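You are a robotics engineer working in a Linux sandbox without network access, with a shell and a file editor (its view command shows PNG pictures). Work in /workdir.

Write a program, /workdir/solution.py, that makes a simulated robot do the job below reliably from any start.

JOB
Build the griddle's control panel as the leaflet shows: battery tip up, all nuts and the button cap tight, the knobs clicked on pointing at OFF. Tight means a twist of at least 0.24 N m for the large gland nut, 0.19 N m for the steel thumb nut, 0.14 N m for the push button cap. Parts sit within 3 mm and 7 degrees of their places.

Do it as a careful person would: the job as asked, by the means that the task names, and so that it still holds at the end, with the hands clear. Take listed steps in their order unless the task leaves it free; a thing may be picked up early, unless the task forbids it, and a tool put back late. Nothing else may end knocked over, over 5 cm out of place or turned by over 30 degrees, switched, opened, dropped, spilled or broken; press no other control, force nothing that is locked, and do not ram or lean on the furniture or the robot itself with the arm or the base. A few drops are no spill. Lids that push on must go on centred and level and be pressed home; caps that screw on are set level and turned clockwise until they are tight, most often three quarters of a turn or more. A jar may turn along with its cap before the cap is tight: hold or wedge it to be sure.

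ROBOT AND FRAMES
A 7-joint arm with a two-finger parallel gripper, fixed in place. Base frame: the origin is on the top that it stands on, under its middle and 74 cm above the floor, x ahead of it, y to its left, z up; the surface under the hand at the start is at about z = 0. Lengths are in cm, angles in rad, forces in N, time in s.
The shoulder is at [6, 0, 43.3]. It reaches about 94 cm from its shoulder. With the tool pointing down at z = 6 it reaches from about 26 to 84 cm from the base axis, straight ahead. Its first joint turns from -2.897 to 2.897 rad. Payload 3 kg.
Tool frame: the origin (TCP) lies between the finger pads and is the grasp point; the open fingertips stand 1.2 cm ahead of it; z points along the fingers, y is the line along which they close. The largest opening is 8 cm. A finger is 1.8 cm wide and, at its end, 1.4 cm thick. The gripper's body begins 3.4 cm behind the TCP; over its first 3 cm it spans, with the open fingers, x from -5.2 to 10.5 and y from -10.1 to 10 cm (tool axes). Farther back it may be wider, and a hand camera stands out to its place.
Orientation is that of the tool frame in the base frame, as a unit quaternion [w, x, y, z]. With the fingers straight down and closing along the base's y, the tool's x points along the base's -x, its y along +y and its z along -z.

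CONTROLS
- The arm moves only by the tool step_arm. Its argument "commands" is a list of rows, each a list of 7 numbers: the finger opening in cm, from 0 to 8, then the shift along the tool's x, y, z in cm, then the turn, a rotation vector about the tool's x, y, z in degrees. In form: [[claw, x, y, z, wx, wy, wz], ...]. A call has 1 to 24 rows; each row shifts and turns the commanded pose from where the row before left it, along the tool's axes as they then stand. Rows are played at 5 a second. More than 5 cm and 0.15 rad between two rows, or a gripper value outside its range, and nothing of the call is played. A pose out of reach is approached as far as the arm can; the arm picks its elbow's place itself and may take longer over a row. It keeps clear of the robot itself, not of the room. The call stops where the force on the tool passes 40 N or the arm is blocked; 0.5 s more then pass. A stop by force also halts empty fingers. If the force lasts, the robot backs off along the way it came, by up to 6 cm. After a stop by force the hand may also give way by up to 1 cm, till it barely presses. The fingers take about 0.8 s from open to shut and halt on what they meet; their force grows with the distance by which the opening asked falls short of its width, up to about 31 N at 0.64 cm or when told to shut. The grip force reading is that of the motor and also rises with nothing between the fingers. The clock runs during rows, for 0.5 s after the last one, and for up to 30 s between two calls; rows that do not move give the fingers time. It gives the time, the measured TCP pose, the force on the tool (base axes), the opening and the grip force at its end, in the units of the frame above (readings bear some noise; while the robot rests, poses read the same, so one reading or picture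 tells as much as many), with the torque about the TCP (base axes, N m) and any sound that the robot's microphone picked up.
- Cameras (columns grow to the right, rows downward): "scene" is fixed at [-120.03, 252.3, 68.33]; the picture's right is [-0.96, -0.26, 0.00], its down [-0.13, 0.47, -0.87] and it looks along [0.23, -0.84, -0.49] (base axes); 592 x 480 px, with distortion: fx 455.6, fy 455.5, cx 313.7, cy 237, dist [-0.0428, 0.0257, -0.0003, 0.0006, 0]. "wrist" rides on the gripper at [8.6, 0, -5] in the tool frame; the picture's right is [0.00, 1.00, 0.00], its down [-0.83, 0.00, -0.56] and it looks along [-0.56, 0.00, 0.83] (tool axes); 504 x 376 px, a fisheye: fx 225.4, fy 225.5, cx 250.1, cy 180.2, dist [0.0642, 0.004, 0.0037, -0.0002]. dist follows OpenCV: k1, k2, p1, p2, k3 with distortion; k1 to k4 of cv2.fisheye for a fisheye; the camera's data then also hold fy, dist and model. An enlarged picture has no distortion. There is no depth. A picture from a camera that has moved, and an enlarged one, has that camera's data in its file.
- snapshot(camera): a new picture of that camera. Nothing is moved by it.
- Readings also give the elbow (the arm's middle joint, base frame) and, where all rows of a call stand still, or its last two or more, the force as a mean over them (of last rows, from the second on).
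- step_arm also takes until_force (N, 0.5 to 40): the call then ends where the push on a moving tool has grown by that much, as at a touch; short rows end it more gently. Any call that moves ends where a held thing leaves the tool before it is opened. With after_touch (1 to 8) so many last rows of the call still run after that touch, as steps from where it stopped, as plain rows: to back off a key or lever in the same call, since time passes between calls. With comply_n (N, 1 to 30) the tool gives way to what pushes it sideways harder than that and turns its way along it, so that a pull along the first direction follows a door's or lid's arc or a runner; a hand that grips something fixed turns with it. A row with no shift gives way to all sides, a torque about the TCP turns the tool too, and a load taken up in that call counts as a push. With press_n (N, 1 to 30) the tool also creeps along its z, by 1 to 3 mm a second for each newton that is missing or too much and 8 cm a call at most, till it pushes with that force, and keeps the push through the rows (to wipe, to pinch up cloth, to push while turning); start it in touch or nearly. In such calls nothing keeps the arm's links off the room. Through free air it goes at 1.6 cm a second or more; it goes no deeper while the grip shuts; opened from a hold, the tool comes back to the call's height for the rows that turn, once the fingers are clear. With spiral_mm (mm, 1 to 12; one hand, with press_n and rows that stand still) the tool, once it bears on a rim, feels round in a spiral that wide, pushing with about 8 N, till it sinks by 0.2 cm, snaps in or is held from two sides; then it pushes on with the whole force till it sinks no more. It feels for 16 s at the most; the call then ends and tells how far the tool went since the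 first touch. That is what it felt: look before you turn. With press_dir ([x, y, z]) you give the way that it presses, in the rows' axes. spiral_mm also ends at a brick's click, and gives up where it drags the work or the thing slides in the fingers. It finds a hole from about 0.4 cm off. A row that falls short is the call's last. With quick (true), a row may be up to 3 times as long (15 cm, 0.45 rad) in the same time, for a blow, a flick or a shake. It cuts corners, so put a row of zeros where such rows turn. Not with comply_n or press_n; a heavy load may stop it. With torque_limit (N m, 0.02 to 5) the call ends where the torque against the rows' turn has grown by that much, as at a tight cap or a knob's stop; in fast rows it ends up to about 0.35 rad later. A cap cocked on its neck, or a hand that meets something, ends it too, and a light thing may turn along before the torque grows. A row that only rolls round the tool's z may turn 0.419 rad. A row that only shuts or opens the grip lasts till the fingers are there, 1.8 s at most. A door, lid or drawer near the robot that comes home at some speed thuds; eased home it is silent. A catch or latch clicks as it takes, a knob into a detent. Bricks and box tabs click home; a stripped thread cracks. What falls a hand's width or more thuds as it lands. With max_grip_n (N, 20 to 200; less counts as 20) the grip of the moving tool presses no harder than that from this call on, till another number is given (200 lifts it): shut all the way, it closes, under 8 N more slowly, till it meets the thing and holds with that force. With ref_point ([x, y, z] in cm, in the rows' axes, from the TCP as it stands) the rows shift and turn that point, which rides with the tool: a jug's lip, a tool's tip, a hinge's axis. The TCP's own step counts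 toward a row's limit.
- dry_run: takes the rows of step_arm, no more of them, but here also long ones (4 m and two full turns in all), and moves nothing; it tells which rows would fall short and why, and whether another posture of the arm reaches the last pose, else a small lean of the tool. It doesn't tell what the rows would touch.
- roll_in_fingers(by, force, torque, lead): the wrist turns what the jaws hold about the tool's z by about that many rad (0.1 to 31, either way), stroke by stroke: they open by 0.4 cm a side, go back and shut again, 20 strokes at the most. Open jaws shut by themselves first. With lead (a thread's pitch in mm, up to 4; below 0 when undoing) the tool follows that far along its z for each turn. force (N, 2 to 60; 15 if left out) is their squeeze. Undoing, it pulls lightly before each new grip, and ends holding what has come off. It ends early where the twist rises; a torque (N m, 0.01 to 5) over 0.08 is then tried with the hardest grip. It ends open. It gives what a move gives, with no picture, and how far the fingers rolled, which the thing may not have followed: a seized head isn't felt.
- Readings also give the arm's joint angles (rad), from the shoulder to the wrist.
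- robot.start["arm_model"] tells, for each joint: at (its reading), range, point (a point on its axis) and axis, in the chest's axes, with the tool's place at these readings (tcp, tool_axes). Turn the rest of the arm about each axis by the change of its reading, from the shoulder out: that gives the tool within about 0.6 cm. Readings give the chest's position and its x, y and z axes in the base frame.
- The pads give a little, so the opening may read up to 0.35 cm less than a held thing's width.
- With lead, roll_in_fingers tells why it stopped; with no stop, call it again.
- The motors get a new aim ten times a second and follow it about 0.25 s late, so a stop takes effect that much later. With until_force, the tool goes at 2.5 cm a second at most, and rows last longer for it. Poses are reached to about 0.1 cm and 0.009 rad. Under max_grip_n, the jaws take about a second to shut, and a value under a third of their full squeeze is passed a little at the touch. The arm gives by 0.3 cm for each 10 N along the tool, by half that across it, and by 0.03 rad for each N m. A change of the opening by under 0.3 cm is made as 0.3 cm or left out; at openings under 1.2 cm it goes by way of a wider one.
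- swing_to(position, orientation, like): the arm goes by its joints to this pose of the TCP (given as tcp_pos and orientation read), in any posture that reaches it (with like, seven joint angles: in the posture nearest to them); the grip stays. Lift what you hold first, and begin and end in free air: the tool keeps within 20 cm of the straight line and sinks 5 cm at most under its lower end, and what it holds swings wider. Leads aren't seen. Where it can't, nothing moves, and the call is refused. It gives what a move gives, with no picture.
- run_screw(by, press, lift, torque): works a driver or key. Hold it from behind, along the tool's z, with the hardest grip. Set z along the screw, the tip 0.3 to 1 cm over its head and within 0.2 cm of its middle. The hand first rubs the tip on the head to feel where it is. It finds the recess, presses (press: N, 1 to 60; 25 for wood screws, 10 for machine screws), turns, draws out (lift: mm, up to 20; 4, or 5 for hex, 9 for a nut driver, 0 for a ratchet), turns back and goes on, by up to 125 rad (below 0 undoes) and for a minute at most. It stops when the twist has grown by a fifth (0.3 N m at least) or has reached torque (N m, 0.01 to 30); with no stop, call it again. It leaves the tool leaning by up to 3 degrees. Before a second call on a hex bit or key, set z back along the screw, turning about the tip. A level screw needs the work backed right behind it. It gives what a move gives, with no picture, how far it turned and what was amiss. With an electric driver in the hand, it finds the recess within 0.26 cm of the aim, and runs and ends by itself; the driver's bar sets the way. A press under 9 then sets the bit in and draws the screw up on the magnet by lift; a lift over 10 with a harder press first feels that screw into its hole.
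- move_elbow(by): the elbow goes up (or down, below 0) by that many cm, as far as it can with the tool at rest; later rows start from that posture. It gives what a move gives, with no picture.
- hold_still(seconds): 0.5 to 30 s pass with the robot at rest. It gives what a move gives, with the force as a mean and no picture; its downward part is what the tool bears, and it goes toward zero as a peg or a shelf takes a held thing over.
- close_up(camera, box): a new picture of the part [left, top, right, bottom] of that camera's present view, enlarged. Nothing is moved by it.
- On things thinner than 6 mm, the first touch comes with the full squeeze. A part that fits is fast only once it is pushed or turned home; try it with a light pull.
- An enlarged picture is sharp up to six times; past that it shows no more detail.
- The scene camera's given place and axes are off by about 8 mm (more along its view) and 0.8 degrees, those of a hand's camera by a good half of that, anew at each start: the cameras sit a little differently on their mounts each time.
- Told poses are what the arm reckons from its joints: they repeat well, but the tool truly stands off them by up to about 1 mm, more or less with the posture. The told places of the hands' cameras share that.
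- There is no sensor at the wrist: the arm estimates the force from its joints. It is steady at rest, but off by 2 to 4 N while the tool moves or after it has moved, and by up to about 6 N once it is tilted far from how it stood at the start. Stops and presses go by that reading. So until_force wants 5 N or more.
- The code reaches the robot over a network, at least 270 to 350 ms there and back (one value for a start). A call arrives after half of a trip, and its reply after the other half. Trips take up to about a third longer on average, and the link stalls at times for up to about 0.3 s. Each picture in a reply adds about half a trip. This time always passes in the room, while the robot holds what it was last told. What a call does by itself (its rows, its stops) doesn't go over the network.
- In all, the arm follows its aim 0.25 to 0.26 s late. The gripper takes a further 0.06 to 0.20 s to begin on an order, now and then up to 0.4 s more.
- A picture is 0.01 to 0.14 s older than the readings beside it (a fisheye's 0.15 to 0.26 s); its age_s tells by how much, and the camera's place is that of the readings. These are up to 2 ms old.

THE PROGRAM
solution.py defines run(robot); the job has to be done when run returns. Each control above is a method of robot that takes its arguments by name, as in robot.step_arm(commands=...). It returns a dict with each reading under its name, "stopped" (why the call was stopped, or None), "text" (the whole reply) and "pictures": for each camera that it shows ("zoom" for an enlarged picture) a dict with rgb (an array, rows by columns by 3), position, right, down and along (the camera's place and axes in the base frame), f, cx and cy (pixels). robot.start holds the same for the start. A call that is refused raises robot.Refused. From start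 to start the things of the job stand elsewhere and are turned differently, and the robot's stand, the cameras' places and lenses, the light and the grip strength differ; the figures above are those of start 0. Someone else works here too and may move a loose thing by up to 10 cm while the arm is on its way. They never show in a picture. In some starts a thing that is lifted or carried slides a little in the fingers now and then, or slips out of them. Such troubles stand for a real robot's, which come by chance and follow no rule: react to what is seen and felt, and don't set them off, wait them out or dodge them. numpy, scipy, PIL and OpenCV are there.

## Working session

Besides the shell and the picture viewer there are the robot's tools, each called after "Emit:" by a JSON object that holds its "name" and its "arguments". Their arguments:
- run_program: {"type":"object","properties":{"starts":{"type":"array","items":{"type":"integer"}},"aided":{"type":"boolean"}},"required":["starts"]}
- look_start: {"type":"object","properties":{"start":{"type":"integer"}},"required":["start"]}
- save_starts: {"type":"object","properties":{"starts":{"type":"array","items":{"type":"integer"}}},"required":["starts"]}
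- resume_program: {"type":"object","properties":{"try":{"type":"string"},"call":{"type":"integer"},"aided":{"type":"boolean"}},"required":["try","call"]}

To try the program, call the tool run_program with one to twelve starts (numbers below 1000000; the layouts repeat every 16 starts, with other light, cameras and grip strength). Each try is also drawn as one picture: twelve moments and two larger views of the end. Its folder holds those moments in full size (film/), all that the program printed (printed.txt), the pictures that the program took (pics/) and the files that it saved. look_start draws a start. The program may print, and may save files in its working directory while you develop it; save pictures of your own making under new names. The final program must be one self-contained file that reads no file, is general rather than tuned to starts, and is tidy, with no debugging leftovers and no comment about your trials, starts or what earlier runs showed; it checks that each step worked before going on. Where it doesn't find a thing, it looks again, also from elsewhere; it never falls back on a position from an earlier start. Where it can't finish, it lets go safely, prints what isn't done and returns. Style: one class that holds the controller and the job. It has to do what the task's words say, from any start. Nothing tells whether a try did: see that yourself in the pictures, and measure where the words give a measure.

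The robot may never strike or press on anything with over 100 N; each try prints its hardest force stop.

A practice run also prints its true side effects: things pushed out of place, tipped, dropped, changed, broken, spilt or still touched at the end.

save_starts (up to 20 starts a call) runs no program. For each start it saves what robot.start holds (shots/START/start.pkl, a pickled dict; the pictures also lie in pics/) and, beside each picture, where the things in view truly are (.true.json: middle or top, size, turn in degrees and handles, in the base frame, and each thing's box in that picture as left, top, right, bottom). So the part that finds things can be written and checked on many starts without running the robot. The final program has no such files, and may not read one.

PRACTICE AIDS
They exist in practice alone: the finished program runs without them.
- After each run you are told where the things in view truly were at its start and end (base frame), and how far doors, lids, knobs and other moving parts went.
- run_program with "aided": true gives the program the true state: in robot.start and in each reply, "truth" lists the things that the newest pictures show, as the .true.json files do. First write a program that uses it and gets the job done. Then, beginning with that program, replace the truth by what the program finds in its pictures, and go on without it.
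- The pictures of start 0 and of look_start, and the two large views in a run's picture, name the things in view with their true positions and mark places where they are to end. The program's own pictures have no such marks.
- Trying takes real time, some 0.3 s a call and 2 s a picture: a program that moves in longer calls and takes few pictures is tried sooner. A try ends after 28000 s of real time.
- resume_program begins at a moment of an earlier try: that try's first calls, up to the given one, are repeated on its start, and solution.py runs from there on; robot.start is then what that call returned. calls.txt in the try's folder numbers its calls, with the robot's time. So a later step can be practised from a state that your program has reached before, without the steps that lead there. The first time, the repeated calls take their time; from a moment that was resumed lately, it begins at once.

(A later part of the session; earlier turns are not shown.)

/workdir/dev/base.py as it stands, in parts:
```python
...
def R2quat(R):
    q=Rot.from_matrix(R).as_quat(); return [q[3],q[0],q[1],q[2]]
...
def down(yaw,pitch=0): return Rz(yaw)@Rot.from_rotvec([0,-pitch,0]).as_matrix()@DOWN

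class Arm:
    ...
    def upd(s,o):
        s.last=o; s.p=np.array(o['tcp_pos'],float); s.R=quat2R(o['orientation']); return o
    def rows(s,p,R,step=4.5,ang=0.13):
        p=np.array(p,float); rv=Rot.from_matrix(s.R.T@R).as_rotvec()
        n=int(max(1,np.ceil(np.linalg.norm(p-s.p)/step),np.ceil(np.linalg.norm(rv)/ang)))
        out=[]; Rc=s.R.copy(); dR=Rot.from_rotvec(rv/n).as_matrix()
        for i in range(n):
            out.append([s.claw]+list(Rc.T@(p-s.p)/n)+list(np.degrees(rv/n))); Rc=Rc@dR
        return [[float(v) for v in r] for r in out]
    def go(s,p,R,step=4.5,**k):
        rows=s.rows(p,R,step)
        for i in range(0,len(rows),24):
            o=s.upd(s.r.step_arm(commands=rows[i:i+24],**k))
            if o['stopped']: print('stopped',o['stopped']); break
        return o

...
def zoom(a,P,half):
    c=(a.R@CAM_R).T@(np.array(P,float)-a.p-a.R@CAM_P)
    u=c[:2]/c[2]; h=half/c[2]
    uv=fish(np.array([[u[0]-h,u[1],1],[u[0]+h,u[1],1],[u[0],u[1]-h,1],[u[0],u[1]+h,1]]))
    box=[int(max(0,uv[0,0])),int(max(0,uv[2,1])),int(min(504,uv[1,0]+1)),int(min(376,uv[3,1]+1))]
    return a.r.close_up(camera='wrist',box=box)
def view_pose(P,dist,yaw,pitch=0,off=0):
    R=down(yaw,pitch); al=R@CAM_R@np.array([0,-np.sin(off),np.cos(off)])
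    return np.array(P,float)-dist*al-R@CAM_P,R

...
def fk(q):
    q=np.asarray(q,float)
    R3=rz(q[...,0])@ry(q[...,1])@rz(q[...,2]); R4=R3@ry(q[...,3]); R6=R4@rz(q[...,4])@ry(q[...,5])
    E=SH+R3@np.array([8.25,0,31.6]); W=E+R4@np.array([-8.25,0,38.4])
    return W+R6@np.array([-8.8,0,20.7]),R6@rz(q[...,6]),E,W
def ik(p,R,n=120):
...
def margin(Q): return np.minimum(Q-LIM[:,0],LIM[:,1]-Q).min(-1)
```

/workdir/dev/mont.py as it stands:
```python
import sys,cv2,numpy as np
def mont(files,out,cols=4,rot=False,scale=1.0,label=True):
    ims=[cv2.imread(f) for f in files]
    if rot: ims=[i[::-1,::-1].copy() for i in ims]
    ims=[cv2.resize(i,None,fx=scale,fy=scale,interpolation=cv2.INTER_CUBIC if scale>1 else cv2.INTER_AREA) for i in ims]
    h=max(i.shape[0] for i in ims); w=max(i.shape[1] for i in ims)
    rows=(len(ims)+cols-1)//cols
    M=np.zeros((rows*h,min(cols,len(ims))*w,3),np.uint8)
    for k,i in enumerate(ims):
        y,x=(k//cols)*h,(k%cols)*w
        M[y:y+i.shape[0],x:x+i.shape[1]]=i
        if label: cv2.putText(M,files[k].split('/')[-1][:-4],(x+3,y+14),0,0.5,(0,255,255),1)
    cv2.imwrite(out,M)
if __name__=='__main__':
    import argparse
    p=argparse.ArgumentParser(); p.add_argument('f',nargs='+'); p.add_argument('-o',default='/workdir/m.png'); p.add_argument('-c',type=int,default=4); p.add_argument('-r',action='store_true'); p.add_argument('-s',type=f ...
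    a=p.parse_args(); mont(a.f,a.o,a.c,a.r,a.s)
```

```bash
cd /workdir; cat > t.py <<'E'
import sys; sys.path.insert(0,'dev')
from base import *
np.set_printoptions(precision=2,suppress=True,linewidth=200)
q0=np.array([1.131, -0.038, 0.024, 2.361, 0.002, 0.817, 1.155]); q1=np.array([ 0.16 , 0.18 , 0.05 , 2.94 , 2.77, -0.02,  0.59])
Q=q0+np.linspace(0,1,11)[:,None]*(q1-q0); p,R,E,W=fk(Q)
for i in range(11):
    d=p[-1]-p[0]; d/=np.linalg.norm(d); e=p[i]-p[0]
    print(p[i],R[i][:,2],np.linalg.norm(e-d*(e@d)))
E
python3 t.py
```

```text
[26.01 45.33 34.29] [ 0.  0. -1.] 0.0
[28.09 43.58 31.74] [-0.15  0.11 -0.98] 2.841290682172004
[30.97 41.24 29.45] [-0.22  0.25 -0.94] 6.152338535959166
[34.25 37.82 27.13] [-0.2   0.38 -0.9 ] 9.804829171640842
[37.27 33.06 24.65] [-0.12  0.47 -0.88] 13.268698320785296
[39.27 27.01 22.01] [-0.    0.49 -0.87] 15.802805263485908
[39.53 20.11 19.37] [ 0.11  0.45 -0.89] 16.683716282965865
[37.63 13.1  16.99] [ 0.19  0.35 -0.92] 15.420457407236913
[33.56  6.88 15.15] [ 0.2   0.22 -0.96] 11.912605934132383
[27.75  2.32 14.1 ] [ 0.13  0.09 -0.99] 6.516217146702788
[21.04  0.04 13.97] [ 0.  0. -1.] 0.0
```

```bash
cd /workdir; cat dev/base.py > solution.py; cat >> solution.py <<'E'

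def run(robot):
    np.set_printoptions(precision=2,suppress=True,linewidth=200)
    a=Arm(robot)
    def show(tag):
        q=np.array(a.last['joint angles']); p,R,E,W=fk(q)
        print(tag,'t',a.last['time'],a.p,q,'phi %.0f'%np.degrees(np.arctan2(W[1]-p[1],p[0]-W[0])),a.last['stopped'],a.last.get("joints allow a turn about the tool's z of"), a.last['contact_force'],a.last['wrist_torque'])
    def toq(q):
        p,R,_,_=fk(q)
        try:
            o=a.upd(robot.swing_to(position=[float(v) for v in p],orientation=[float(v) for v in R2quat(R)],like=[float(v) for v in q])); show('swing'); return True
        except robot.Refused as e:
            print('refused',q,p,e); return False
    def swing(p,R,sel=None):
        Q=ik(p,R); Q=Q[(Q[:,1]>-0.7)&(abs(Q[:,2])<1.2)]
        q=Q[margin(Q).argmax()]; print('like',q)
        if toq(q): return
        q0=np.array(a.last['joint angles'])
        for t in (0.25,0.5,0.75,0.9,1): toq(q0+t*(q-q0))
    swing([21,0,14],down(np.pi)); print(a.last['text'])
    robot.snapshot(camera='wrist')
    robot.close_up(camera='scene',box=[80,90,230,220])
    for p in ([25,0,14],[21,0,14],[21,0,10],[21,0,6],[21,0,6],[21,5,6],[21,-6,6],[26,-6,6],[30,-6,6],[21,0,6],[21,0,14],[21,0,20],[21,0,10]):
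        a.go(p,down(np.pi)); show('go')
    for y in (2.5,2,1.5,1,0.5,0,1.5,3,3.5,4,4.5,5):
        a.go([21,0,10],down(y)); show('yaw %.1f'%y)
    a.go([25,0,14],down(np.pi))
    M=np.array([24.1,25.6,0]); ex=np.array([np.cos(np.radians(-80)),np.sin(np.radians(-80)),0]); ey=np.array([-ex[1],ex[0],0])
    V=M+1.5*ex+[0,0,4]
    swing(V+[5,5,14],down(0.9))
    for yaw,dz,dx in ((0.9,10,0),(2.2,10,0),(3.5,10,0),(-0.4,10,0),(0.9,10,-6),(0.9,10,6),(0.9,16,0),(0.9,16,8)):
        R=down(yaw); a.go(V+[0,0,dz]-R[:,0]*dx,R); show('cal'); zoom(a,V,3.5)
    robot.close_up(camera='scene',box=[100,120,190,200])
    for u,z,h in ((-13.4,6,3.5),(-7,5,3.5),(8,3,3.5),(13.4,6,3.5)):
        P=M+u*ex+[0,0,z]
        for yaw,pitch,d in ((0.2,-0.3,20),(0.2,0.5,20)):
            p,R=view_pose(P,d,yaw,pitch,0.1); p[2]=max(p[2],13); a.go(p,R); show('v'); zoom(a,P,h)
    swing([38,5,16],down(np.pi,0.2)); robot.snapshot(camera='wrist'); zoom(a,[12,0,8],16)
    robot.close_up(camera='wrist',box=[100,190,400,370])
    a.claw=1.0; a.go(a.p,a.R); a.go(a.p,a.R);robot.close_up(camera='wrist',box=[150,190,350,370])
    robot.close_up(camera='scene',box=[80,100,170,190])
E
```

```text
(no output)
```

Emit:
{"name": "run_program", "arguments": {"starts": [1]}}

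```text
start 1: the program ran to its end; ended at 95 s after 76 calls; force stops 0; side effects: none; picture: runs/007_start1/film.png
truly, at the start (base frame, cm): gas manifold middle [24.1, 25.6, 4.0], turned -80.0 degrees; black fascia panel middle [37.3, 25.0, 0.7], turned -92.0 degrees; brass valve spindle middle [38.0, 61.0, 4.1], turned -90.0 degrees; white seal bush middle [17.7, 55.3, 1.2], turned 140.0 degrees; chrome bezel middle [30.9, -1.4, 1.2], turned -23.0 degrees; brass valve spindle middle [38.0, 49.0, 4.1], turned -90.0 degrees; white seal bush middle [29.1, 46.9, 1.2], turned 44.0 degrees; chrome bezel middle [29.0, -9.5, 1.2], turned -90.0 degrees; red igniter battery middle [38.0, 55.0, 2.9], turned -90.0 degrees; large gland nut middle [22.4, 62.9, 1.3], turned -33.0 degrees; steel thumb nut middle [20.7, 1.5, 1.2], turned -90.0 degrees; burner knob middle [37.7, -0.5, 1.8], turned -90.0 degrees; large gland nut middle [21.9, 47.3, 1.3], turned -30.0 degrees; steel thumb nut middle [20.7, -4.7, 1.2], turned -90.0 degrees; burner knob middle [39.2, -13.5, 1.8], turned 3.0 degrees; push button cap middle [22.5, -13.8, 1.6], turned -161.0 degrees
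truly, at the end (base frame, cm): gas manifold middle [24.1, 25.6, 4.0], turned -80.0 degrees; black fascia panel middle [37.3, 25.0, 0.7], turned -92.0 degrees; brass valve spindle middle [38.0, 61.0, 4.1], turned -90.0 degrees; white seal bush middle [17.7, 55.3, 1.2], turned 140.0 degrees; chrome bezel middle [30.9, -1.4, 1.2], turned -23.0 degrees; brass valve spindle middle [38.0, 49.0, 4.1], turned -90.0 degrees; white seal bush middle [29.1, 46.9, 1.2], turned 44.0 degrees; chrome bezel middle [29.0, -9.5, 1.2], turned -90.0 degrees; red igniter battery middle [38.0, 55.0, 2.9], turned -90.0 degrees; large gland nut middle [22.4, 62.9, 1.3], turned -33.0 degrees; steel thumb nut middle [20.7, 1.5, 1.2], turned -90.0 degrees; burner knob middle [37.7, -0.5, 1.8], turned -90.0 degrees; large gland nut middle [21.9, 47.3, 1.3], turned -30.0 degrees; steel thumb nut middle [20.7, -4.7, 1.2], turned -90.0 degrees; burner knob middle [39.2, -13.5, 1.8], turned 3.0 degrees; push button cap middle [22.5, -13.8, 1.6], turned -161.0 degrees
 1.18  2.73 -0.92  0.42  0.65] phi -89 None None [0.2, -1.2, 0.5] [0.11, 0.03, 0.0]
cal t 44.1 [24.29 24.07 13.96] [-0.28  0.35  0.86  2.84 -1.33  0.27  0.98] phi -108 None [2.793, -4.538] [0.9, -0.4, 1.1] [0.06, 0.17, 0.05]
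cal t 47.6 [24.45 24.21 14.03] [-0.4   0.41  0.97  2.83 -1.38  0.34 -0.3 ] phi -109 None [2.443, -3.316] [0.2, -0.3, 0.5] [0.02, 0.03, 0.0]
cal t 50.9 [24.35 24.13 13.94] [-0.49  0.48  1.04  2.83 -1.45  0.42 -1.57] phi -110 None [5.411, -2.094] [-0.3, -0.3, 0.0] [0.03, 0.02, -0.07]
cal t 55.8 [24.35 24.23 13.97] [-0.69  0.72  1.19  2.82 -1.57  0.66 -3.64] phi -112 None [5.76, 0.0] [-0.2, 0.4, -0.3] [-0.09, -0.03, 0.0]
cal t 57.3 [24.37 24.15 13.96] [-0.67  0.69  1.18  2.82 -1.56  0.62 -3.65] phi -112 None [5.76, 0.0] [-0.2, 0.1, 0.1] [-0.04, -0.02, -0.05]
cal t 58.8 [24.37 24.16 13.96] [-0.67  0.69  1.18  2.82 -1.56  0.63 -3.65] phi -112 None [5.76, 0.0] [-0.2, 0.1, 0.1] [-0.04, -0.02, -0.04]
cal t 60.3 [24.37 24.16 13.96] [-0.67  0.69  1.18  2.82 -1.56  0.63 -3.65] phi -112 None [5.76, 0.0] [-0.2, 0.2, 0.1] [-0.05, -0.02, -0.05]
cal t 61.8 [24.37 24.16 13.96] [-0.67  0.69  1.18  2.82 -1.56  0.63 -3.65] phi -112 None [5.76, 0.0] [-0.2, 0.2, 0.0] [-0.05, -0.01, -0.05]
v t 63.8 [24.37 24.16 13.96] [-0.67  0.69  1.18  2.82 -1.56  0.63 -3.65] phi -112 None [5.76, 0.0] [-0.2, 0.2, 0.0] [-0.04, -0.02, -0.05]
v t 66.8 [16.14 35.83 16.13] [ 0.3   0.33  0.97  2.7  -1.58  0.65 -3.65] phi -73 None [5.585, 0.0] [-0.4, -0.8, -1.2] [0.15, 0.01, 0.05]
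v t 68.3 [16.24 35.65 15.94] [ 0.41  0.28  0.85  2.7  -1.57  0.59 -3.65] phi -75 None [5.585, 0.0] [-2.0, -1.4, -0.2] [0.09, -0.08, -0.06]
v t 70.0 [16.19 31.11 15.56] [ 0.4   0.2   0.85  2.81 -1.74  0.57 -3.58] phi -65 None [5.585, 0.0] [-1.7, 0.8, -0.7] [-0.04, -0.06, -0.12]
v t 75.8 [27.74 18.73 15.29] [ 0.69  0.5  -0.12  2.34 -2.85 -0.57 -3.03] phi 164 None [5.061, -0.524] [1.3, -1.3, -0.3] [0.06, 0.2, -0.04]
v t 78.3 [19.98 16.72 13.85] [ 1.56  0.12 -0.67  2.98 -2.46  0.29 -3.12] phi 126 None [0.349, -0.175] [-0.8, 0.3, -0.5] [-0.03, -0.01, -0.15]
v t 80.8 [28.44 13.32 17.81] [ 0.68  0.39 -0.27  2.45 -2.86 -0.57 -3.18] phi 170 None [5.236, -0.349] [0.8, -0.8, 0.8] [0.12, 0.04, 0.11]
v t 83.2 [23.68 12.06 17.13] [ 1.62  0.09 -1.05  2.86 -2.88 -0.07 -3.03] phi 157 None [0.698, -0.524] [-0.7, -0.3, -0.1] [-0.03, -0.02, 0.02]
like [-1.25  0.42  1.18  2.77 -0.8   0.57 -2.45]
swing t 89.3 [38.    5.02 15.96] [-1.24  0.42  1.18  2.77 -0.8   0.57 -2.44] phi -66 None None [-0.7, -0.5, 1.0] [0.05, 0.0, 0.0]
```

```bash
cd /workdir; head -48 runs/007_start1/printed.txt | cut -c1-220; python3 dev/mont.py $(ls runs/007_start1/pics/*.png | head -4| tail -2) $(ls runs/007_start1/pics/*.png | tail -5) -c 4
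```

```text
like [ 0.16  0.18  0.05  2.94  2.77 -0.02  0.59]
refused [ 0.16  0.18  0.05  2.94  2.77 -0.02  0.59] [21. -0. 14.] it found no way there; nothing moved
swing t 2.1 [32.61 39.67 28.31] [ 1.    0.02 -0.08  2.5   0.7   0.61  1.  ] phi -69 None None [-1.6, 0.7, 0.8] [-0.06, -0.09, -0.02]
swing t 4.1 [39.29 27.03 21.99] [0.67 0.07 0.02 2.65 1.39 0.4  0.87] phi -39 None None [-2.9, 1.8, 0.9] [-0.18, -0.07, -0.14]
swing t 6.0 [35.88  9.8  16.  ] [0.41 0.13 0.04 2.79 2.08 0.19 0.72] phi 33 None None [-1.1, 1.7, 0.2] [-0.12, -0.04, -0.14]
swing t 7.6 [27.71  2.29 14.13] [0.27 0.15 0.04 2.89 2.49 0.07 0.64] phi 113 None None [-0.2, -0.3, 1.0] [0.08, 0.04, 0.01]
refused [ 0.16  0.18  0.05  2.94  2.77 -0.02  0.59] [21. -0. 14.] it found no way there; nothing moved
time: 7.6
tcp_pos: [27.71, 2.29, 14.13]
orientation: [-0.034, 0.984, 0.156, 0.073]
contact_force: [-0.2, -0.3, 1.0]
wrist_torque: [0.08, 0.04, 0.01]
width: 7.99
grasp_force: 0.0
joint angles: [0.269, 0.154, 0.035, 2.887, 2.489, 0.068, 0.644]
elbow: [18.41, 3.72, 73.29]
chest position: [0.01, -0.02, 43.3]
chest axes: [[1.0, 0.0, 0.0], [0.0, 1.0, 0.0], [0.0, 0.0, 1.0]]
go t 10.3 [25.07  0.05 14.04] [ 0.01  0.22  0.26  2.86  2.47 -0.09  0.93] phi 127 None [1.047, -1.047] [0.5, -0.4, 0.5] [0.1, 0.14, -0.11]
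go t 11.3 [21.37 -0.02 13.98] [ 0.34  0.17 -0.02  2.96  2.58 -0.    0.88] phi 129 None [0.0, 0.0] [1.7, -0.4, -0.3] [0.1, 0.25, 0.04]
go t 12.3 [21.33 -0.   13.74] [ 0.35  0.18 -0.04  2.96  2.58  0.01  0.87] phi 129 None [0.0, 0.0] [1.1, -1.3, 0.8] [0.13, 0.2, -0.02]
go t 13.3 [21.33 -0.01 13.75] [ 0.35  0.18 -0.04  2.96  2.58  0.01  0.87] phi 129 None [0.0, 0.0] [1.0, -1.3, 0.8] [0.13, 0.17, -0.01]
go t 14.3 [21.33 -0.01 13.75] [ 0.35  0.18 -0.04  2.96  2.58  0.01  0.87] phi 129 None [0.0, 0.0] [1.1, -1.2, 0.7] [0.12, 0.18, -0.01]
go t 15.4 [21.33 -0.01 13.75] [ 0.35  0.18 -0.04  2.96  2.58  0.01  0.87] phi 129 None [0.0, 0.0] [1.1, -1.3, 0.8] [0.13, 0.19, -0.01]
go t 16.4 [21.33 -0.01 13.75] [ 0.35  0.18 -0.04  2.96  2.58  0.01  0.87] phi 129 None [0.0, 0.0] [1.0, -1.3, 0.8] [0.13, 0.17, 0.0]
go t 17.9 [25.86 -6.06  5.93] [ 0.27  0.57 -0.23  2.73  2.44  0.2   0.78] phi 136 None [1.92, -5.76] [0.6, 0.1, 0.8] [-0.08, 0.09, -0.05]
go t 18.9 [30.12 -6.    6.  ] [ 0.17  0.57 -0.12  2.64  2.31  0.1   0.9 ] phi 130 None [1.92, -5.76] [-0.7, -1.1, 0.4] [0.09, -0.04, 0.02]
go t 20.4 [21.08 -0.11  5.97] [ 0.55  0.56 -0.21  2.84  2.74  0.27  0.74] phi 136 None [0.175, 0.0] [-0.5, 0.0, -0.4] [0.02, 0.07, 0.06]
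go t 21.4 [21.08 -0.16  6.23] [ 0.53  0.55 -0.21  2.84  2.73  0.26  0.75] phi 136 None [0.0, 0.0] [0.1, -0.1, -0.6] [0.02, 0.06, -0.04]
go t 22.4 [21.08 -0.16  6.22] [ 0.53  0.56 -0.21  2.84  2.73  0.26  0.75] phi 136 None [0.0, 0.0] [0.1, -0.2, -0.5] [0.02, 0.05, -0.04]
go t 23.4 [21.08 -0.16  6.22] [ 0.53  0.55 -0.21  2.84  2.73  0.26  0.75] phi 136 None [0.0, 0.0] [0.1, -0.2, -0.5] [0.02, 0.06, -0.04]
yaw 2.5 t 24.4 [21.08 -0.15  6.33] [ 0.53  0.55 -0.21  2.84  2.73  0.26  0.76] phi 137 None [0.0, 0.0] [-0.2, -0.5, -0.4] [0.05, 0.14, 0.03]
yaw 2.0 t 25.4 [21.08 -0.15  6.32] [ 0.52  0.55 -0.21  2.84  2.73  0.26  0.76] phi 137 None [0.0, 0.0] [-0.2, -0.7, -0.8] [0.07, 0.14, 0.02]
yaw 1.5 t 26.4 [21.08 -0.15  6.32] [ 0.52  0.55 -0.21  2.84  2.73  0.26  0.76] phi 137 None [0.0, 0.0] [-0.2, -0.7, -0.8] [0.07, 0.14, 0.02]
yaw 1.0 t 27.5 [21.08 -0.15  6.32] [ 0.52  0.55 -0.21  2.84  2.73  0.26  0.76] phi 137 None [0.0, 0.0] [-0.2, -0.7, -0.9] [0.07, 0.14, 0.02]
yaw 0.5 t 28.5 [21.08 -0.15  6.32] [ 0.52  0.55 -0.21  2.84  2.73  0.26  0.76] phi 137 None [0.0, 0.0] [-0.2, -0.7, -0.8] [0.07, 0.14, 0.02]
yaw 0.0 t 29.5 [21.07 -0.15  6.38] [ 0.52  0.55 -0.2   2.84  2.74  0.26  0.77] phi 137 None [0.0, 0.0] [0.3, -0.3, -0.2] [0.08, 0.14, -0.03]
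yaw 1.5 t 30.6 [21.08 -0.15  6.38] [ 0.52  0.55 -0.2   2.84  2.74  0.26  0.77] phi 137 None [0.0, 0.0] [0.0, -0.4, -0.2] [0.09, 0.12, -0.04]
yaw 3.0 t 31.7 [21.08 -0.15  6.38] [ 0.52  0.55 -0.2   2.84  2.74  0.26  0.77] phi 137 None [0.0, 0.0] [0.3, -0.4, -0.2] [0.09, 0.14, -0.04]
yaw 3.5 t 32.7 [21.08 -0.15  6.38] [ 0.52  0.55 -0.2   2.84  2.74  0.26  0.77] phi 137 None [0.0, 0.0] [0.1, -0.3, -0.2] [0.08, 0.13, -0.04]
yaw 4.0 t 33.8 [21.07 -0.15  6.38] [ 0.52  0.55 -0.2   2.84  2.74  0.26  0.77] phi 137 None [0.0, 0.0] [0.2, -0.4, -0.3] [0.09, 0.13, -0.05]
yaw 4.5 t 34.8 [21.08 -0.15  6.38] [ 0.52  0.55 -0.2   2.84  2.74  0.26  0.77] phi 137 None [0.0, 0.0] [0.1, -0.5, -0.2] [0.1, 0.12, -0.04]
yaw 5.0 t 35.8 [21.07 -0.15  6.38] [ 0.52  0.55 -0.2   2.84  2.74  0.26  0.77] phi 137 None [0.0, 0.0] [0.1, -0.4, -0.1] [0.09, 0.13, -0.04]
like [-0.51  0.4   1.19  2.72 -0.97  0.45  0.68]
swing t 42.7 [29.39 29.06 18.02] [-0.48  0.36  1.18  2.73 -0.92  0.42  0.65] phi -89 None None [0.2, -1.2, 0.5] [0.11, 0.03, 0.0]
cal t 44.1 [24.29 24.07 13.96] [-0.28  0.35  0.86  2.84 -1.33  0.27  0.98] phi -108 None [2.793, -4.538] [0.9, -0.4, 1.1] [0.06, 0.17, 0.05]
cal t 47.6 [24.45 24.21 14.03] [-0.4   0.41  0.97  2.83 -1.38  0.34 -0.3 ] phi -109 None [2.443, -3.316] [0.2, -0.3, 0.5] [0.02, 0.03, 0.0]
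cal t 50.9 [24.35 24.13 13.94] [-0.49  0.48  1.04  2.83 -1.45  0.42 -1.57] phi -110 None [5.411, -2.094] [-0.3, -0.3, 0.0] [0.03, 0.02, -0.07]
```

View /workdir/m.png

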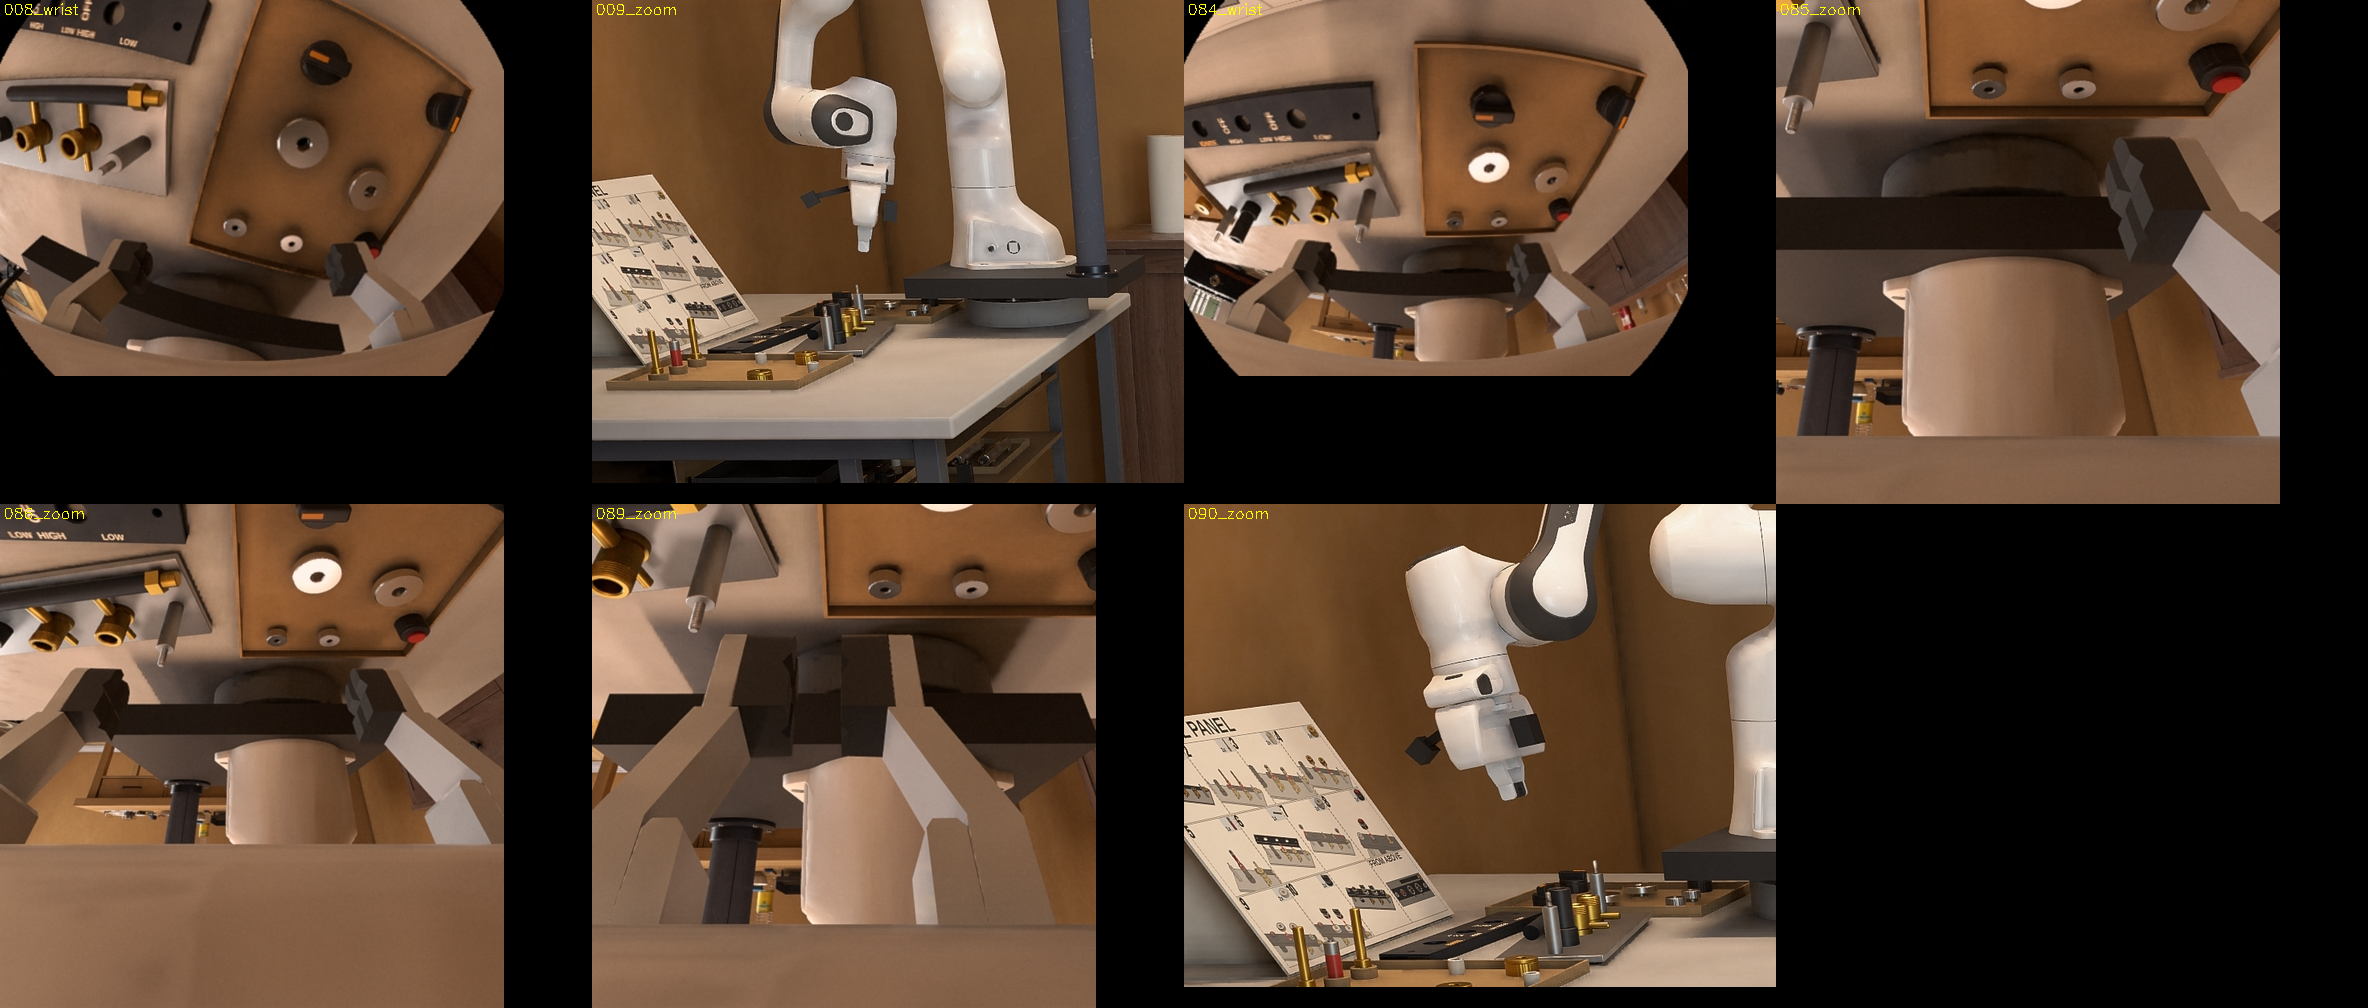

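```bash
cd /workdir; cat > t.py <<'E'
import sys; sys.path.insert(0,'dev')
from base import *
np.set_printoptions(precision=2,suppress=True,linewidth=200)
ims=[]
for s in range(16):
    c=pickle.load(open(f'shots/{s}/start.pkl','rb'))['pictures']['scene']
    v=np.array([10,0,20])-c['position']; z=v@c['along']; u=c['cx']+c['f']*(v@c['right'])/z; w=c['cy']+c['f']*(v@c['down'])/z
    h=50*c['f']/z
    M=np.array([[160/h,0,160-u*160/h],[0,160/h,160-w*160/h]])
    ims.append(cv2.warpAffine(c['rgb'],M,(320,320),flags=cv2.INTER_CUBIC))
cv2.imwrite('m.png',np.vstack([np.hstack(ims[i*4:i*4+4]) for i in range(4)])[:,:,::-1])
def ray(f,u,v):
    c=json.load(open(f)); d=np.array(c['right'])*(u-c['cx'])/c['f']+np.array(c['down'])*(v-c['cy'])/c['f']+c['along']; return np.array(c['position']),d
def at(f,u,v,z):
    o,d=ray(f,u,v); return o+d*(z-o[2])/d[2]
P='runs/007_start1/pics/'
for z in (10,):
    print(at(P+'089_zoom.json',503,239,z),at(P+'089_zoom.json',10,239,z),at(P+'085_zoom.json',100,249,z),at(P+'086_zoom.json',112,231,z), at(P+'085_zoom.json',230,257,z))
for z in (6,6.5,7,7.5):
    print(at(P+'089_zoom.json',489,190,z),at(P+'089_zoom.json',15,190,z),at(P+'085_zoom.json',100,197,z))
E
python3 t.py
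```

```text
[ 14.17 -12.79  10.  ] [14.73 21.76 10.  ] [14.42  9.71 10.  ] [14.32 21.1  10.  ] [12.41  0.72 10.  ]
[ 12.56 -14.     6.  ] [13.02 23.62  6.  ] [13.  10.3  6. ]
[ 13.88 -13.28   6.5 ] [14.33 22.91  6.5 ] [14.31 10.1   6.5 ]
[ 15.21 -12.56   7.  ] [15.63 22.2   7.  ] [15.62  9.89  7.  ]
[ 16.53 -11.84   7.5 ] [16.94 21.49  7.5 ] [16.92  9.69  7.5 ]
```

View /workdir/m.png

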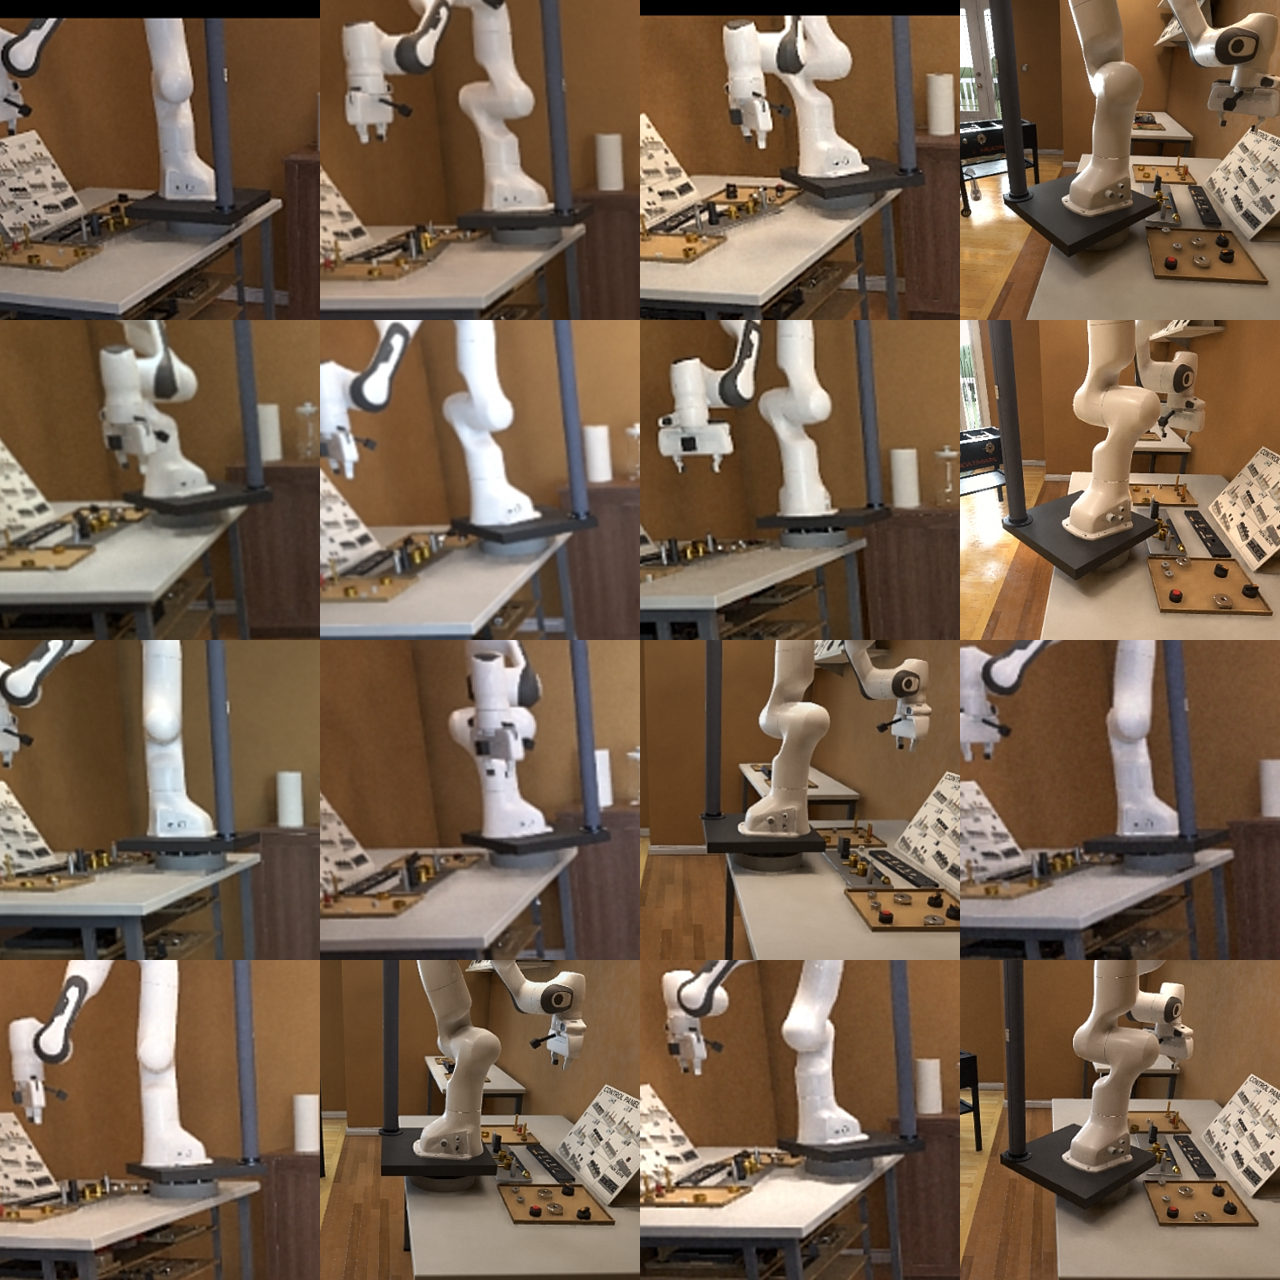

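```bash
cd /workdir; cat >> dev/base.py <<'E'

class Arm2(Arm):
    def show(a,tag):
        q=np.array(a.last['joint angles']); p,R,E,W=fk(q)
        print(tag,'t',a.last['time'],a.p,q,'phi %.0f'%np.degrees(np.arctan2(W[1]-p[1],p[0]-W[0])),a.last['stopped'],a.last.get("joints allow a turn about the tool's z of"), a.last['contact_force'],a.last['wrist_torque'])
    def toq(a,q):
        p,R,_,_=fk(q)
        try:
            o=a.upd(a.r.swing_to(position=[float(v) for v in p],orientation=[float(v) for v in R2quat(R)],like=[float(v) for v in q])); a.show('swing'); return True
        except a.r.Refused as e:
            print('refused',q,p,e); return False
    def swing(a,p,R):
        Q=ik(p,R); Q=Q[(Q[:,1]>-0.7)&(abs(Q[:,2])<1.2)]
        q=Q[margin(Q).argmax()]
        if a.toq(q): return
        q0=np.array(a.last['joint angles'])
        for t in (0.25,0.5,0.75,1): a.toq(q0+t*(q-q0))
    def dry(a,poses):
        p,R=a.p,a.R; rows=[]
        for q,S in poses:
            q=np.array(q,float)
            rv=Rot.from_matrix(R.T@S).as_rotvec()
            rows.append([a.claw]+[float(v) for v in R.T@(q-p)]+[float(v) for v in np.degrees(rv)]); p,R=q,S
        return a.r.dry_run(commands=rows)['text']
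    def scene(a,P,half):
        c=a.r.start['pictures']['scene']
        v=np.array(P,float)-c['position']; z=v@c['along']; u=c['cx']+c['f']*(v@c['right'])/z; w=c['cy']+c['f']*(v@c['down'])/z
        h=half*c['f']/z
        return a.r.close_up(camera='scene',box=[int(max(0,u-h)),int(max(0,w-h)),int(min(592,u+h)),int(min(480,w+h))])
E
cat dev/base.py > solution.py; cat >> solution.py <<'E'

def run(robot):
    np.set_printoptions(precision=2,suppress=True,linewidth=200)
    a=Arm2(robot)
    c=robot.start['pictures']['scene']['position']
    P=np.array([5,-38,40.]); d=c-P; az=np.arctan2(d[1],d[0])
    a.swing([30,-20,35],down(-0.6))
    a.swing(P,down(az+np.pi/2)); a.scene(P+[0,0,8],14); print(a.p,a.R)
    a.swing(P,down(az+2*np.pi)); a.scene(P+[0,0,8],14); print(a.p,a.R)
    a.swing(P,down(az+np.pi)); a.scene(P+[0,0,8],14); print(a.p,a.R)
    a.scene([5,-5,12],22)
    a.claw=3.5
    a.swing([26,-22,20],down(np.pi-0.78))
    a.go([26,-22,12],down(np.pi-0.78)); a.show('go')
    import re
    def probe(tag,p0,p1,R):
        t=a.dry([(a.p,R),(p0,R),(p1,R)])
        m=re.search(r'row (\d): (.*?); short by ([\d.]+) cm',t)
        if not m: print(tag,'free'); return
        d=np.array(p1,float)-p0; d/=np.linalg.norm(d)
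        print(tag,m.group(1),m.group(2)[:22],np.array(p1)-d*float(m.group(3)))
    for lean in (0,0.15,0.3,0.45,0.6):
        for z in (1.5,):
            probe(('corner',lean,z),[24.5,-23,z],[13.5,-12,z],down(np.pi-0.78,lean))
    for lean in (0,0.15,0.3,0.45):
        for z in ((-4,-2,0,1.5,3,5,7,9,12) if lean==0 else (1.5,)):
            probe(('front',lean,z),[30,-8,z],[14,-8,z],down(np.pi,lean))
    for lean in (0,0.15,0.3):
        probe(('side',lean,1.5),[12,-28,1.5],[12,-12,1.5],down(np.pi/2,lean))
    for yaw in (2.7,2.3,1.9,1.57,1.2,0.8,0.4,0):
        for z in (1.5,5,7.5):
            probe(('frontyaw',yaw,z),[32,-8,z],[14,-8,z],down(yaw,0))
    for lean in (-0.3,-0.5,-0.7,-0.9):
        probe(('cornerup',lean),[26.5,-25,1.5],[13.5,-12,1.5],down(-0.78,lean))
        probe(('frontup',lean),[32,-8,1.5],[14,-8,1.5],down(0,lean))
E
```

```text
(no output)
```

Emit:
{"name": "run_program", "arguments": {"starts": [3]}}

```text
start 3: the program ran to its end; ended at 36 s after 62 calls; force stops 0; side effects: none; picture: runs/008_start3/film.png
truly, at the start (base frame, cm): gas manifold middle [30.9, -2.3, 4.0], turned -139.0 degrees; black fascia panel middle [42.5, -13.7, 0.7], turned -140.0 degrees; brass valve spindle middle [66.5, 12.8, 4.1], turned -135.0 degrees; white seal bush middle [58.1, 21.1, 1.2], turned -18.0 degrees; chrome bezel middle [17.5, -25.7, 1.2], turned 140.0 degrees; brass valve spindle middle [58.0, 4.3, 4.1], turned -135.0 degrees; white seal bush middle [57.2, 12.3, 1.2], turned -10.0 degrees; chrome bezel middle [10.3, -30.8, 1.2], turned -135.0 degrees; red igniter battery middle [64.3, 6.7, 2.9], turned -72.0 degrees; large gland nut middle [52.7, 24.5, 1.3], turned -179.0 degrees; steel thumb nut middle [14.8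, -16.6, 1.2], turned -95.0 degrees; burner knob middle [22.8, -30.5, 1.8], turned -135.0 degrees; large gland nut middle [47.4, 17.0, 1.3], turned -135.0 degrees; steel thumb nut middle [10.5, -23.5, 1.2], turned -20.0 degrees; burner knob middle [16.9, -34.4, 1.8], turned -31.0 degrees; push button cap middle [3.1, -26.2, 1.6], turned -135.0 degrees
truly, at the end (base frame, cm): gas manifold middle [30.9, -2.3, 4.0], turned -139.0 degrees; black fascia panel middle [42.5, -13.7, 0.7], turned -140.0 degrees; brass valve spindle middle [66.5, 12.8, 4.1], turned -135.0 degrees; white seal bush middle [58.1, 21.1, 1.2], turned -18.0 degrees; chrome bezel middle [17.5, -25.7, 1.2], turned 140.0 degrees; brass valve spindle middle [58.0, 4.3, 4.1], turned -135.0 degrees; white seal bush middle [57.2, 12.3, 1.2], turned -10.0 degrees; chrome bezel middle [10.3, -30.8, 1.2], turned -135.0 degrees; red igniter battery middle [64.3, 6.7, 2.9], turned -72.0 degrees; large gland nut middle [52.7, 24.5, 1.3], turned -179.0 degrees; steel thumb nut middle [14.8, -16.6, 1.2], turned -95.0 degrees; burner knob middle [22.8, -30.5, 1.8], turned -135.0 degrees; large gland nut middle [47.4, 17.0, 1.3], turned -135.0 degrees; steel thumb nut middle [10.5, -23.5, 1.2], turned -20.0 degrees; burner knob middle [16.9, -34.4, 1.8], turned -31.0 degrees; push button cap middle [3.1, -26.2, 1.6], turned -135.0 degrees
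e [18.9 -8.   9. ]
('front', 0, 12) 3 the arm would meet the [18.5 -8.  12. ]
('front', 0.15, 1.5) 3 the arm would meet the [19.4 -8.   1.5]
('front', 0.3, 1.5) 3 the arm would meet the [18.6 -8.   1.5]
('front', 0.45, 1.5) 1 joint 5, 6 at its end  [14.2 -8.   1.5]
('side', 0, 1.5) 3 the arm would meet the [ 12.  -18.4   1.5]
('side', 0.15, 1.5) 3 the arm would meet the [ 12.  -17.6   1.5]
('side', 0.3, 1.5) 3 the arm would meet the [ 12.  -16.8   1.5]
('frontyaw', 2.7, 1.5) 3 the arm would meet the [20.3 -8.   1.5]
('frontyaw', 2.7, 5) 3 the arm would meet the [20.3 -8.   5. ]
('frontyaw', 2.7, 7.5) 3 the arm would meet the [18.9 -8.   7.5]
('frontyaw', 2.3, 1.5) 3 the arm would meet the [23.  -8.   1.5]
('frontyaw', 2.3, 5) 3 the arm would meet the [23. -8.  5.]
('frontyaw', 2.3, 7.5) 3 the arm would meet the [18.9 -8.   7.5]
('frontyaw', 1.9, 1.5) 3 the arm would meet the [24.8 -8.   1.5]
('frontyaw', 1.9, 5) 3 the arm would meet the [24.8 -8.   5. ]
('frontyaw', 1.9, 7.5) 3 the arm would meet the [19.3 -8.   7.5]
('frontyaw', 1.57, 1.5) 3 the arm would meet the [25.3 -8.   1.5]
('frontyaw', 1.57, 5) 3 the arm would meet the [25. -8.  5.]
('frontyaw', 1.57, 7.5) 3 the arm would meet the [22.7 -8.   7.5]
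('frontyaw', 1.2, 1.5) 3 the arm would meet the [24.8 -8.   1.5]
('frontyaw', 1.2, 5) 3 the arm would meet the [24.8 -8.   5. ]
('frontyaw', 1.2, 7.5) 3 the arm would meet the [24.7 -8.   7.5]
('frontyaw', 0.8, 1.5) 3 the arm would meet the [23.2 -8.   1.5]
('frontyaw', 0.8, 5) 3 the arm would meet the [23.7 -8.   5. ]
('frontyaw', 0.8, 7.5) 3 the arm would meet the [23.8 -8.   7.5]
('frontyaw', 0.4, 1.5) 3 the arm would meet the [25.4 -8.   1.5]
('frontyaw', 0.4, 5) 3 the arm would meet the [24.3 -8.   5. ]
('frontyaw', 0.4, 7.5) 3 the arm would meet the [29.1 -8.   7.5]
('frontyaw', 0, 1.5) 3 the arm would meet the [30.9 -8.   1.5]
('frontyaw', 0, 5) 3 the arm would meet the [28.9 -8.   5. ]
('frontyaw', 0, 7.5) 3 the arm would meet the [29.1 -8.   7.5]
('cornerup', -0.3) 1 joint 6, 7 at its end  [ 13.64 -12.14   1.5 ]
('frontup', -0.3) 3 the arm would meet the [23.  -8.   1.5]
('cornerup', -0.5) 1 joint 5, 6 at its end  [ 13.64 -12.14   1.5 ]
('frontup', -0.5) 1 joint 5, 6 at its end  [14.1 -8.   1.5]
('cornerup', -0.7) 1 joint 5, 6 at its end  [ 13.64 -12.14   1.5 ]
('frontup', -0.7) 1 joint 5, 6 at its end  [14.2 -8.   1.5]
('cornerup', -0.9) 1 joint 5, 6 at its end  [ 13.64 -12.14   1.5 ]
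('frontup', -0.9) 1 joint 5, 6 at its end  [14.1 -8.   1.5]
```

```bash
cd /workdir; head -36 runs/008_start3/printed.txt | cut -c1-200; python3 dev/mont.py runs/008_start3/pics/*zoom.png -c 2 -s 1.5
```

```text
swing t 1.9 [ 30.01 -19.98  35.02] [-0.34 -0.7  -0.39  2.9  -0.31  0.93  0.15] phi 26 None None [-0.3, 1.1, 2.8] [0.05, -0.13, 0.0]
swing t 3.8 [  4.96 -38.    39.97] [-0.75 -0.68 -0.8   2.61 -0.53  1.11  0.1 ] phi 66 None None [0.1, 0.3, 1.9] [0.06, 0.01, -0.02]
[  4.96 -38.    39.97] [[-0.29  0.96  0.01]
 [ 0.96  0.29  0.  ]
 [-0.    0.01 -1.  ]]
swing t 7.8 [  4.95 -38.01  39.97] [-2.36 -0.64  0.72  2.62  0.47  1.08  0.86] phi 113 None None [0.4, 0.9, 1.7] [0.03, 0.1, 0.06]
[  4.95 -38.01  39.97] [[ 0.96  0.3   0.  ]
 [ 0.3  -0.96 -0.  ]
 [ 0.    0.   -1.  ]]
swing t 12.5 [  4.96 -38.05  39.99] [-0.78 -0.67 -0.78  2.62 -0.51  1.09 -1.49] phi 68 None None [-0.7, -0.7, 2.4] [0.08, -0.05, -0.06]
[  4.96 -38.05  39.99] [[-0.96 -0.3   0.  ]
 [-0.3   0.96 -0.  ]
 [-0.   -0.   -1.  ]]
swing t 17.4 [ 26.02 -22.    20.04] [-0.19  0.28 -0.76  2.52 -2.68 -0.45 -0.57] phi -102 None None [1.0, 0.7, 2.4] [0.1, 0.14, -0.04]
go t 19.1 [ 26.   -21.94  11.96] [-0.59  0.46 -0.41  2.52 -2.39 -0.26 -0.92] phi -83 None [3.665, -3.142] [0.7, 0.6, 1.7] [-0.05, 0.06, -0.02]
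('corner', 0, 1.5) 3 the arm would meet the [ 18.31 -16.81   1.5 ]
('corner', 0.15, 1.5) 3 the arm would meet the [ 17.81 -16.31   1.5 ]
('corner', 0.3, 1.5) 3 the arm would meet the [ 17.18 -15.68   1.5 ]
('corner', 0.45, 1.5) 1 joint 5, 6 at its end  [ 13.64 -12.14   1.5 ]
('corner', 0.6, 1.5) 1 joint 5, 6 at its end  [ 13.64 -12.14   1.5 ]
('front', 0, -4) 3 the arm would meet the [19.4 -8.  -4. ]
('front', 0, -2) 3 the arm would meet the [19.3 -8.  -2. ]
('front', 0, 0) 3 the arm would meet the [20.1 -8.   0. ]
('front', 0, 1.5) 3 the arm would meet the [20.1 -8.   1.5]
('front', 0, 3) 3 the arm would meet the [20.1 -8.   3. ]
('front', 0, 5) 3 the arm would meet the [20.1 -8.   5. ]
('front', 0, 7) 3 the arm would meet the [19.4 -8.   7. ]
('front', 0, 9) 3 the arm would meet the [18.9 -8.   9. ]
('front', 0, 12) 3 the arm would meet the [18.5 -8.  12. ]
('front', 0.15, 1.5) 3 the arm would meet the [19.4 -8.   1.5]
('front', 0.3, 1.5) 3 the arm would meet the [18.6 -8.   1.5]
('front', 0.45, 1.5) 1 joint 5, 6 at its end  [14.2 -8.   1.5]
('side', 0, 1.5) 3 the arm would meet the [ 12.  -18.4   1.5]
('side', 0.15, 1.5) 3 the arm would meet the [ 12.  -17.6   1.5]
('side', 0.3, 1.5) 3 the arm would meet the [ 12.  -16.8   1.5]
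('frontyaw', 2.7, 1.5) 3 the arm would meet the [20.3 -8.   1.5]
```

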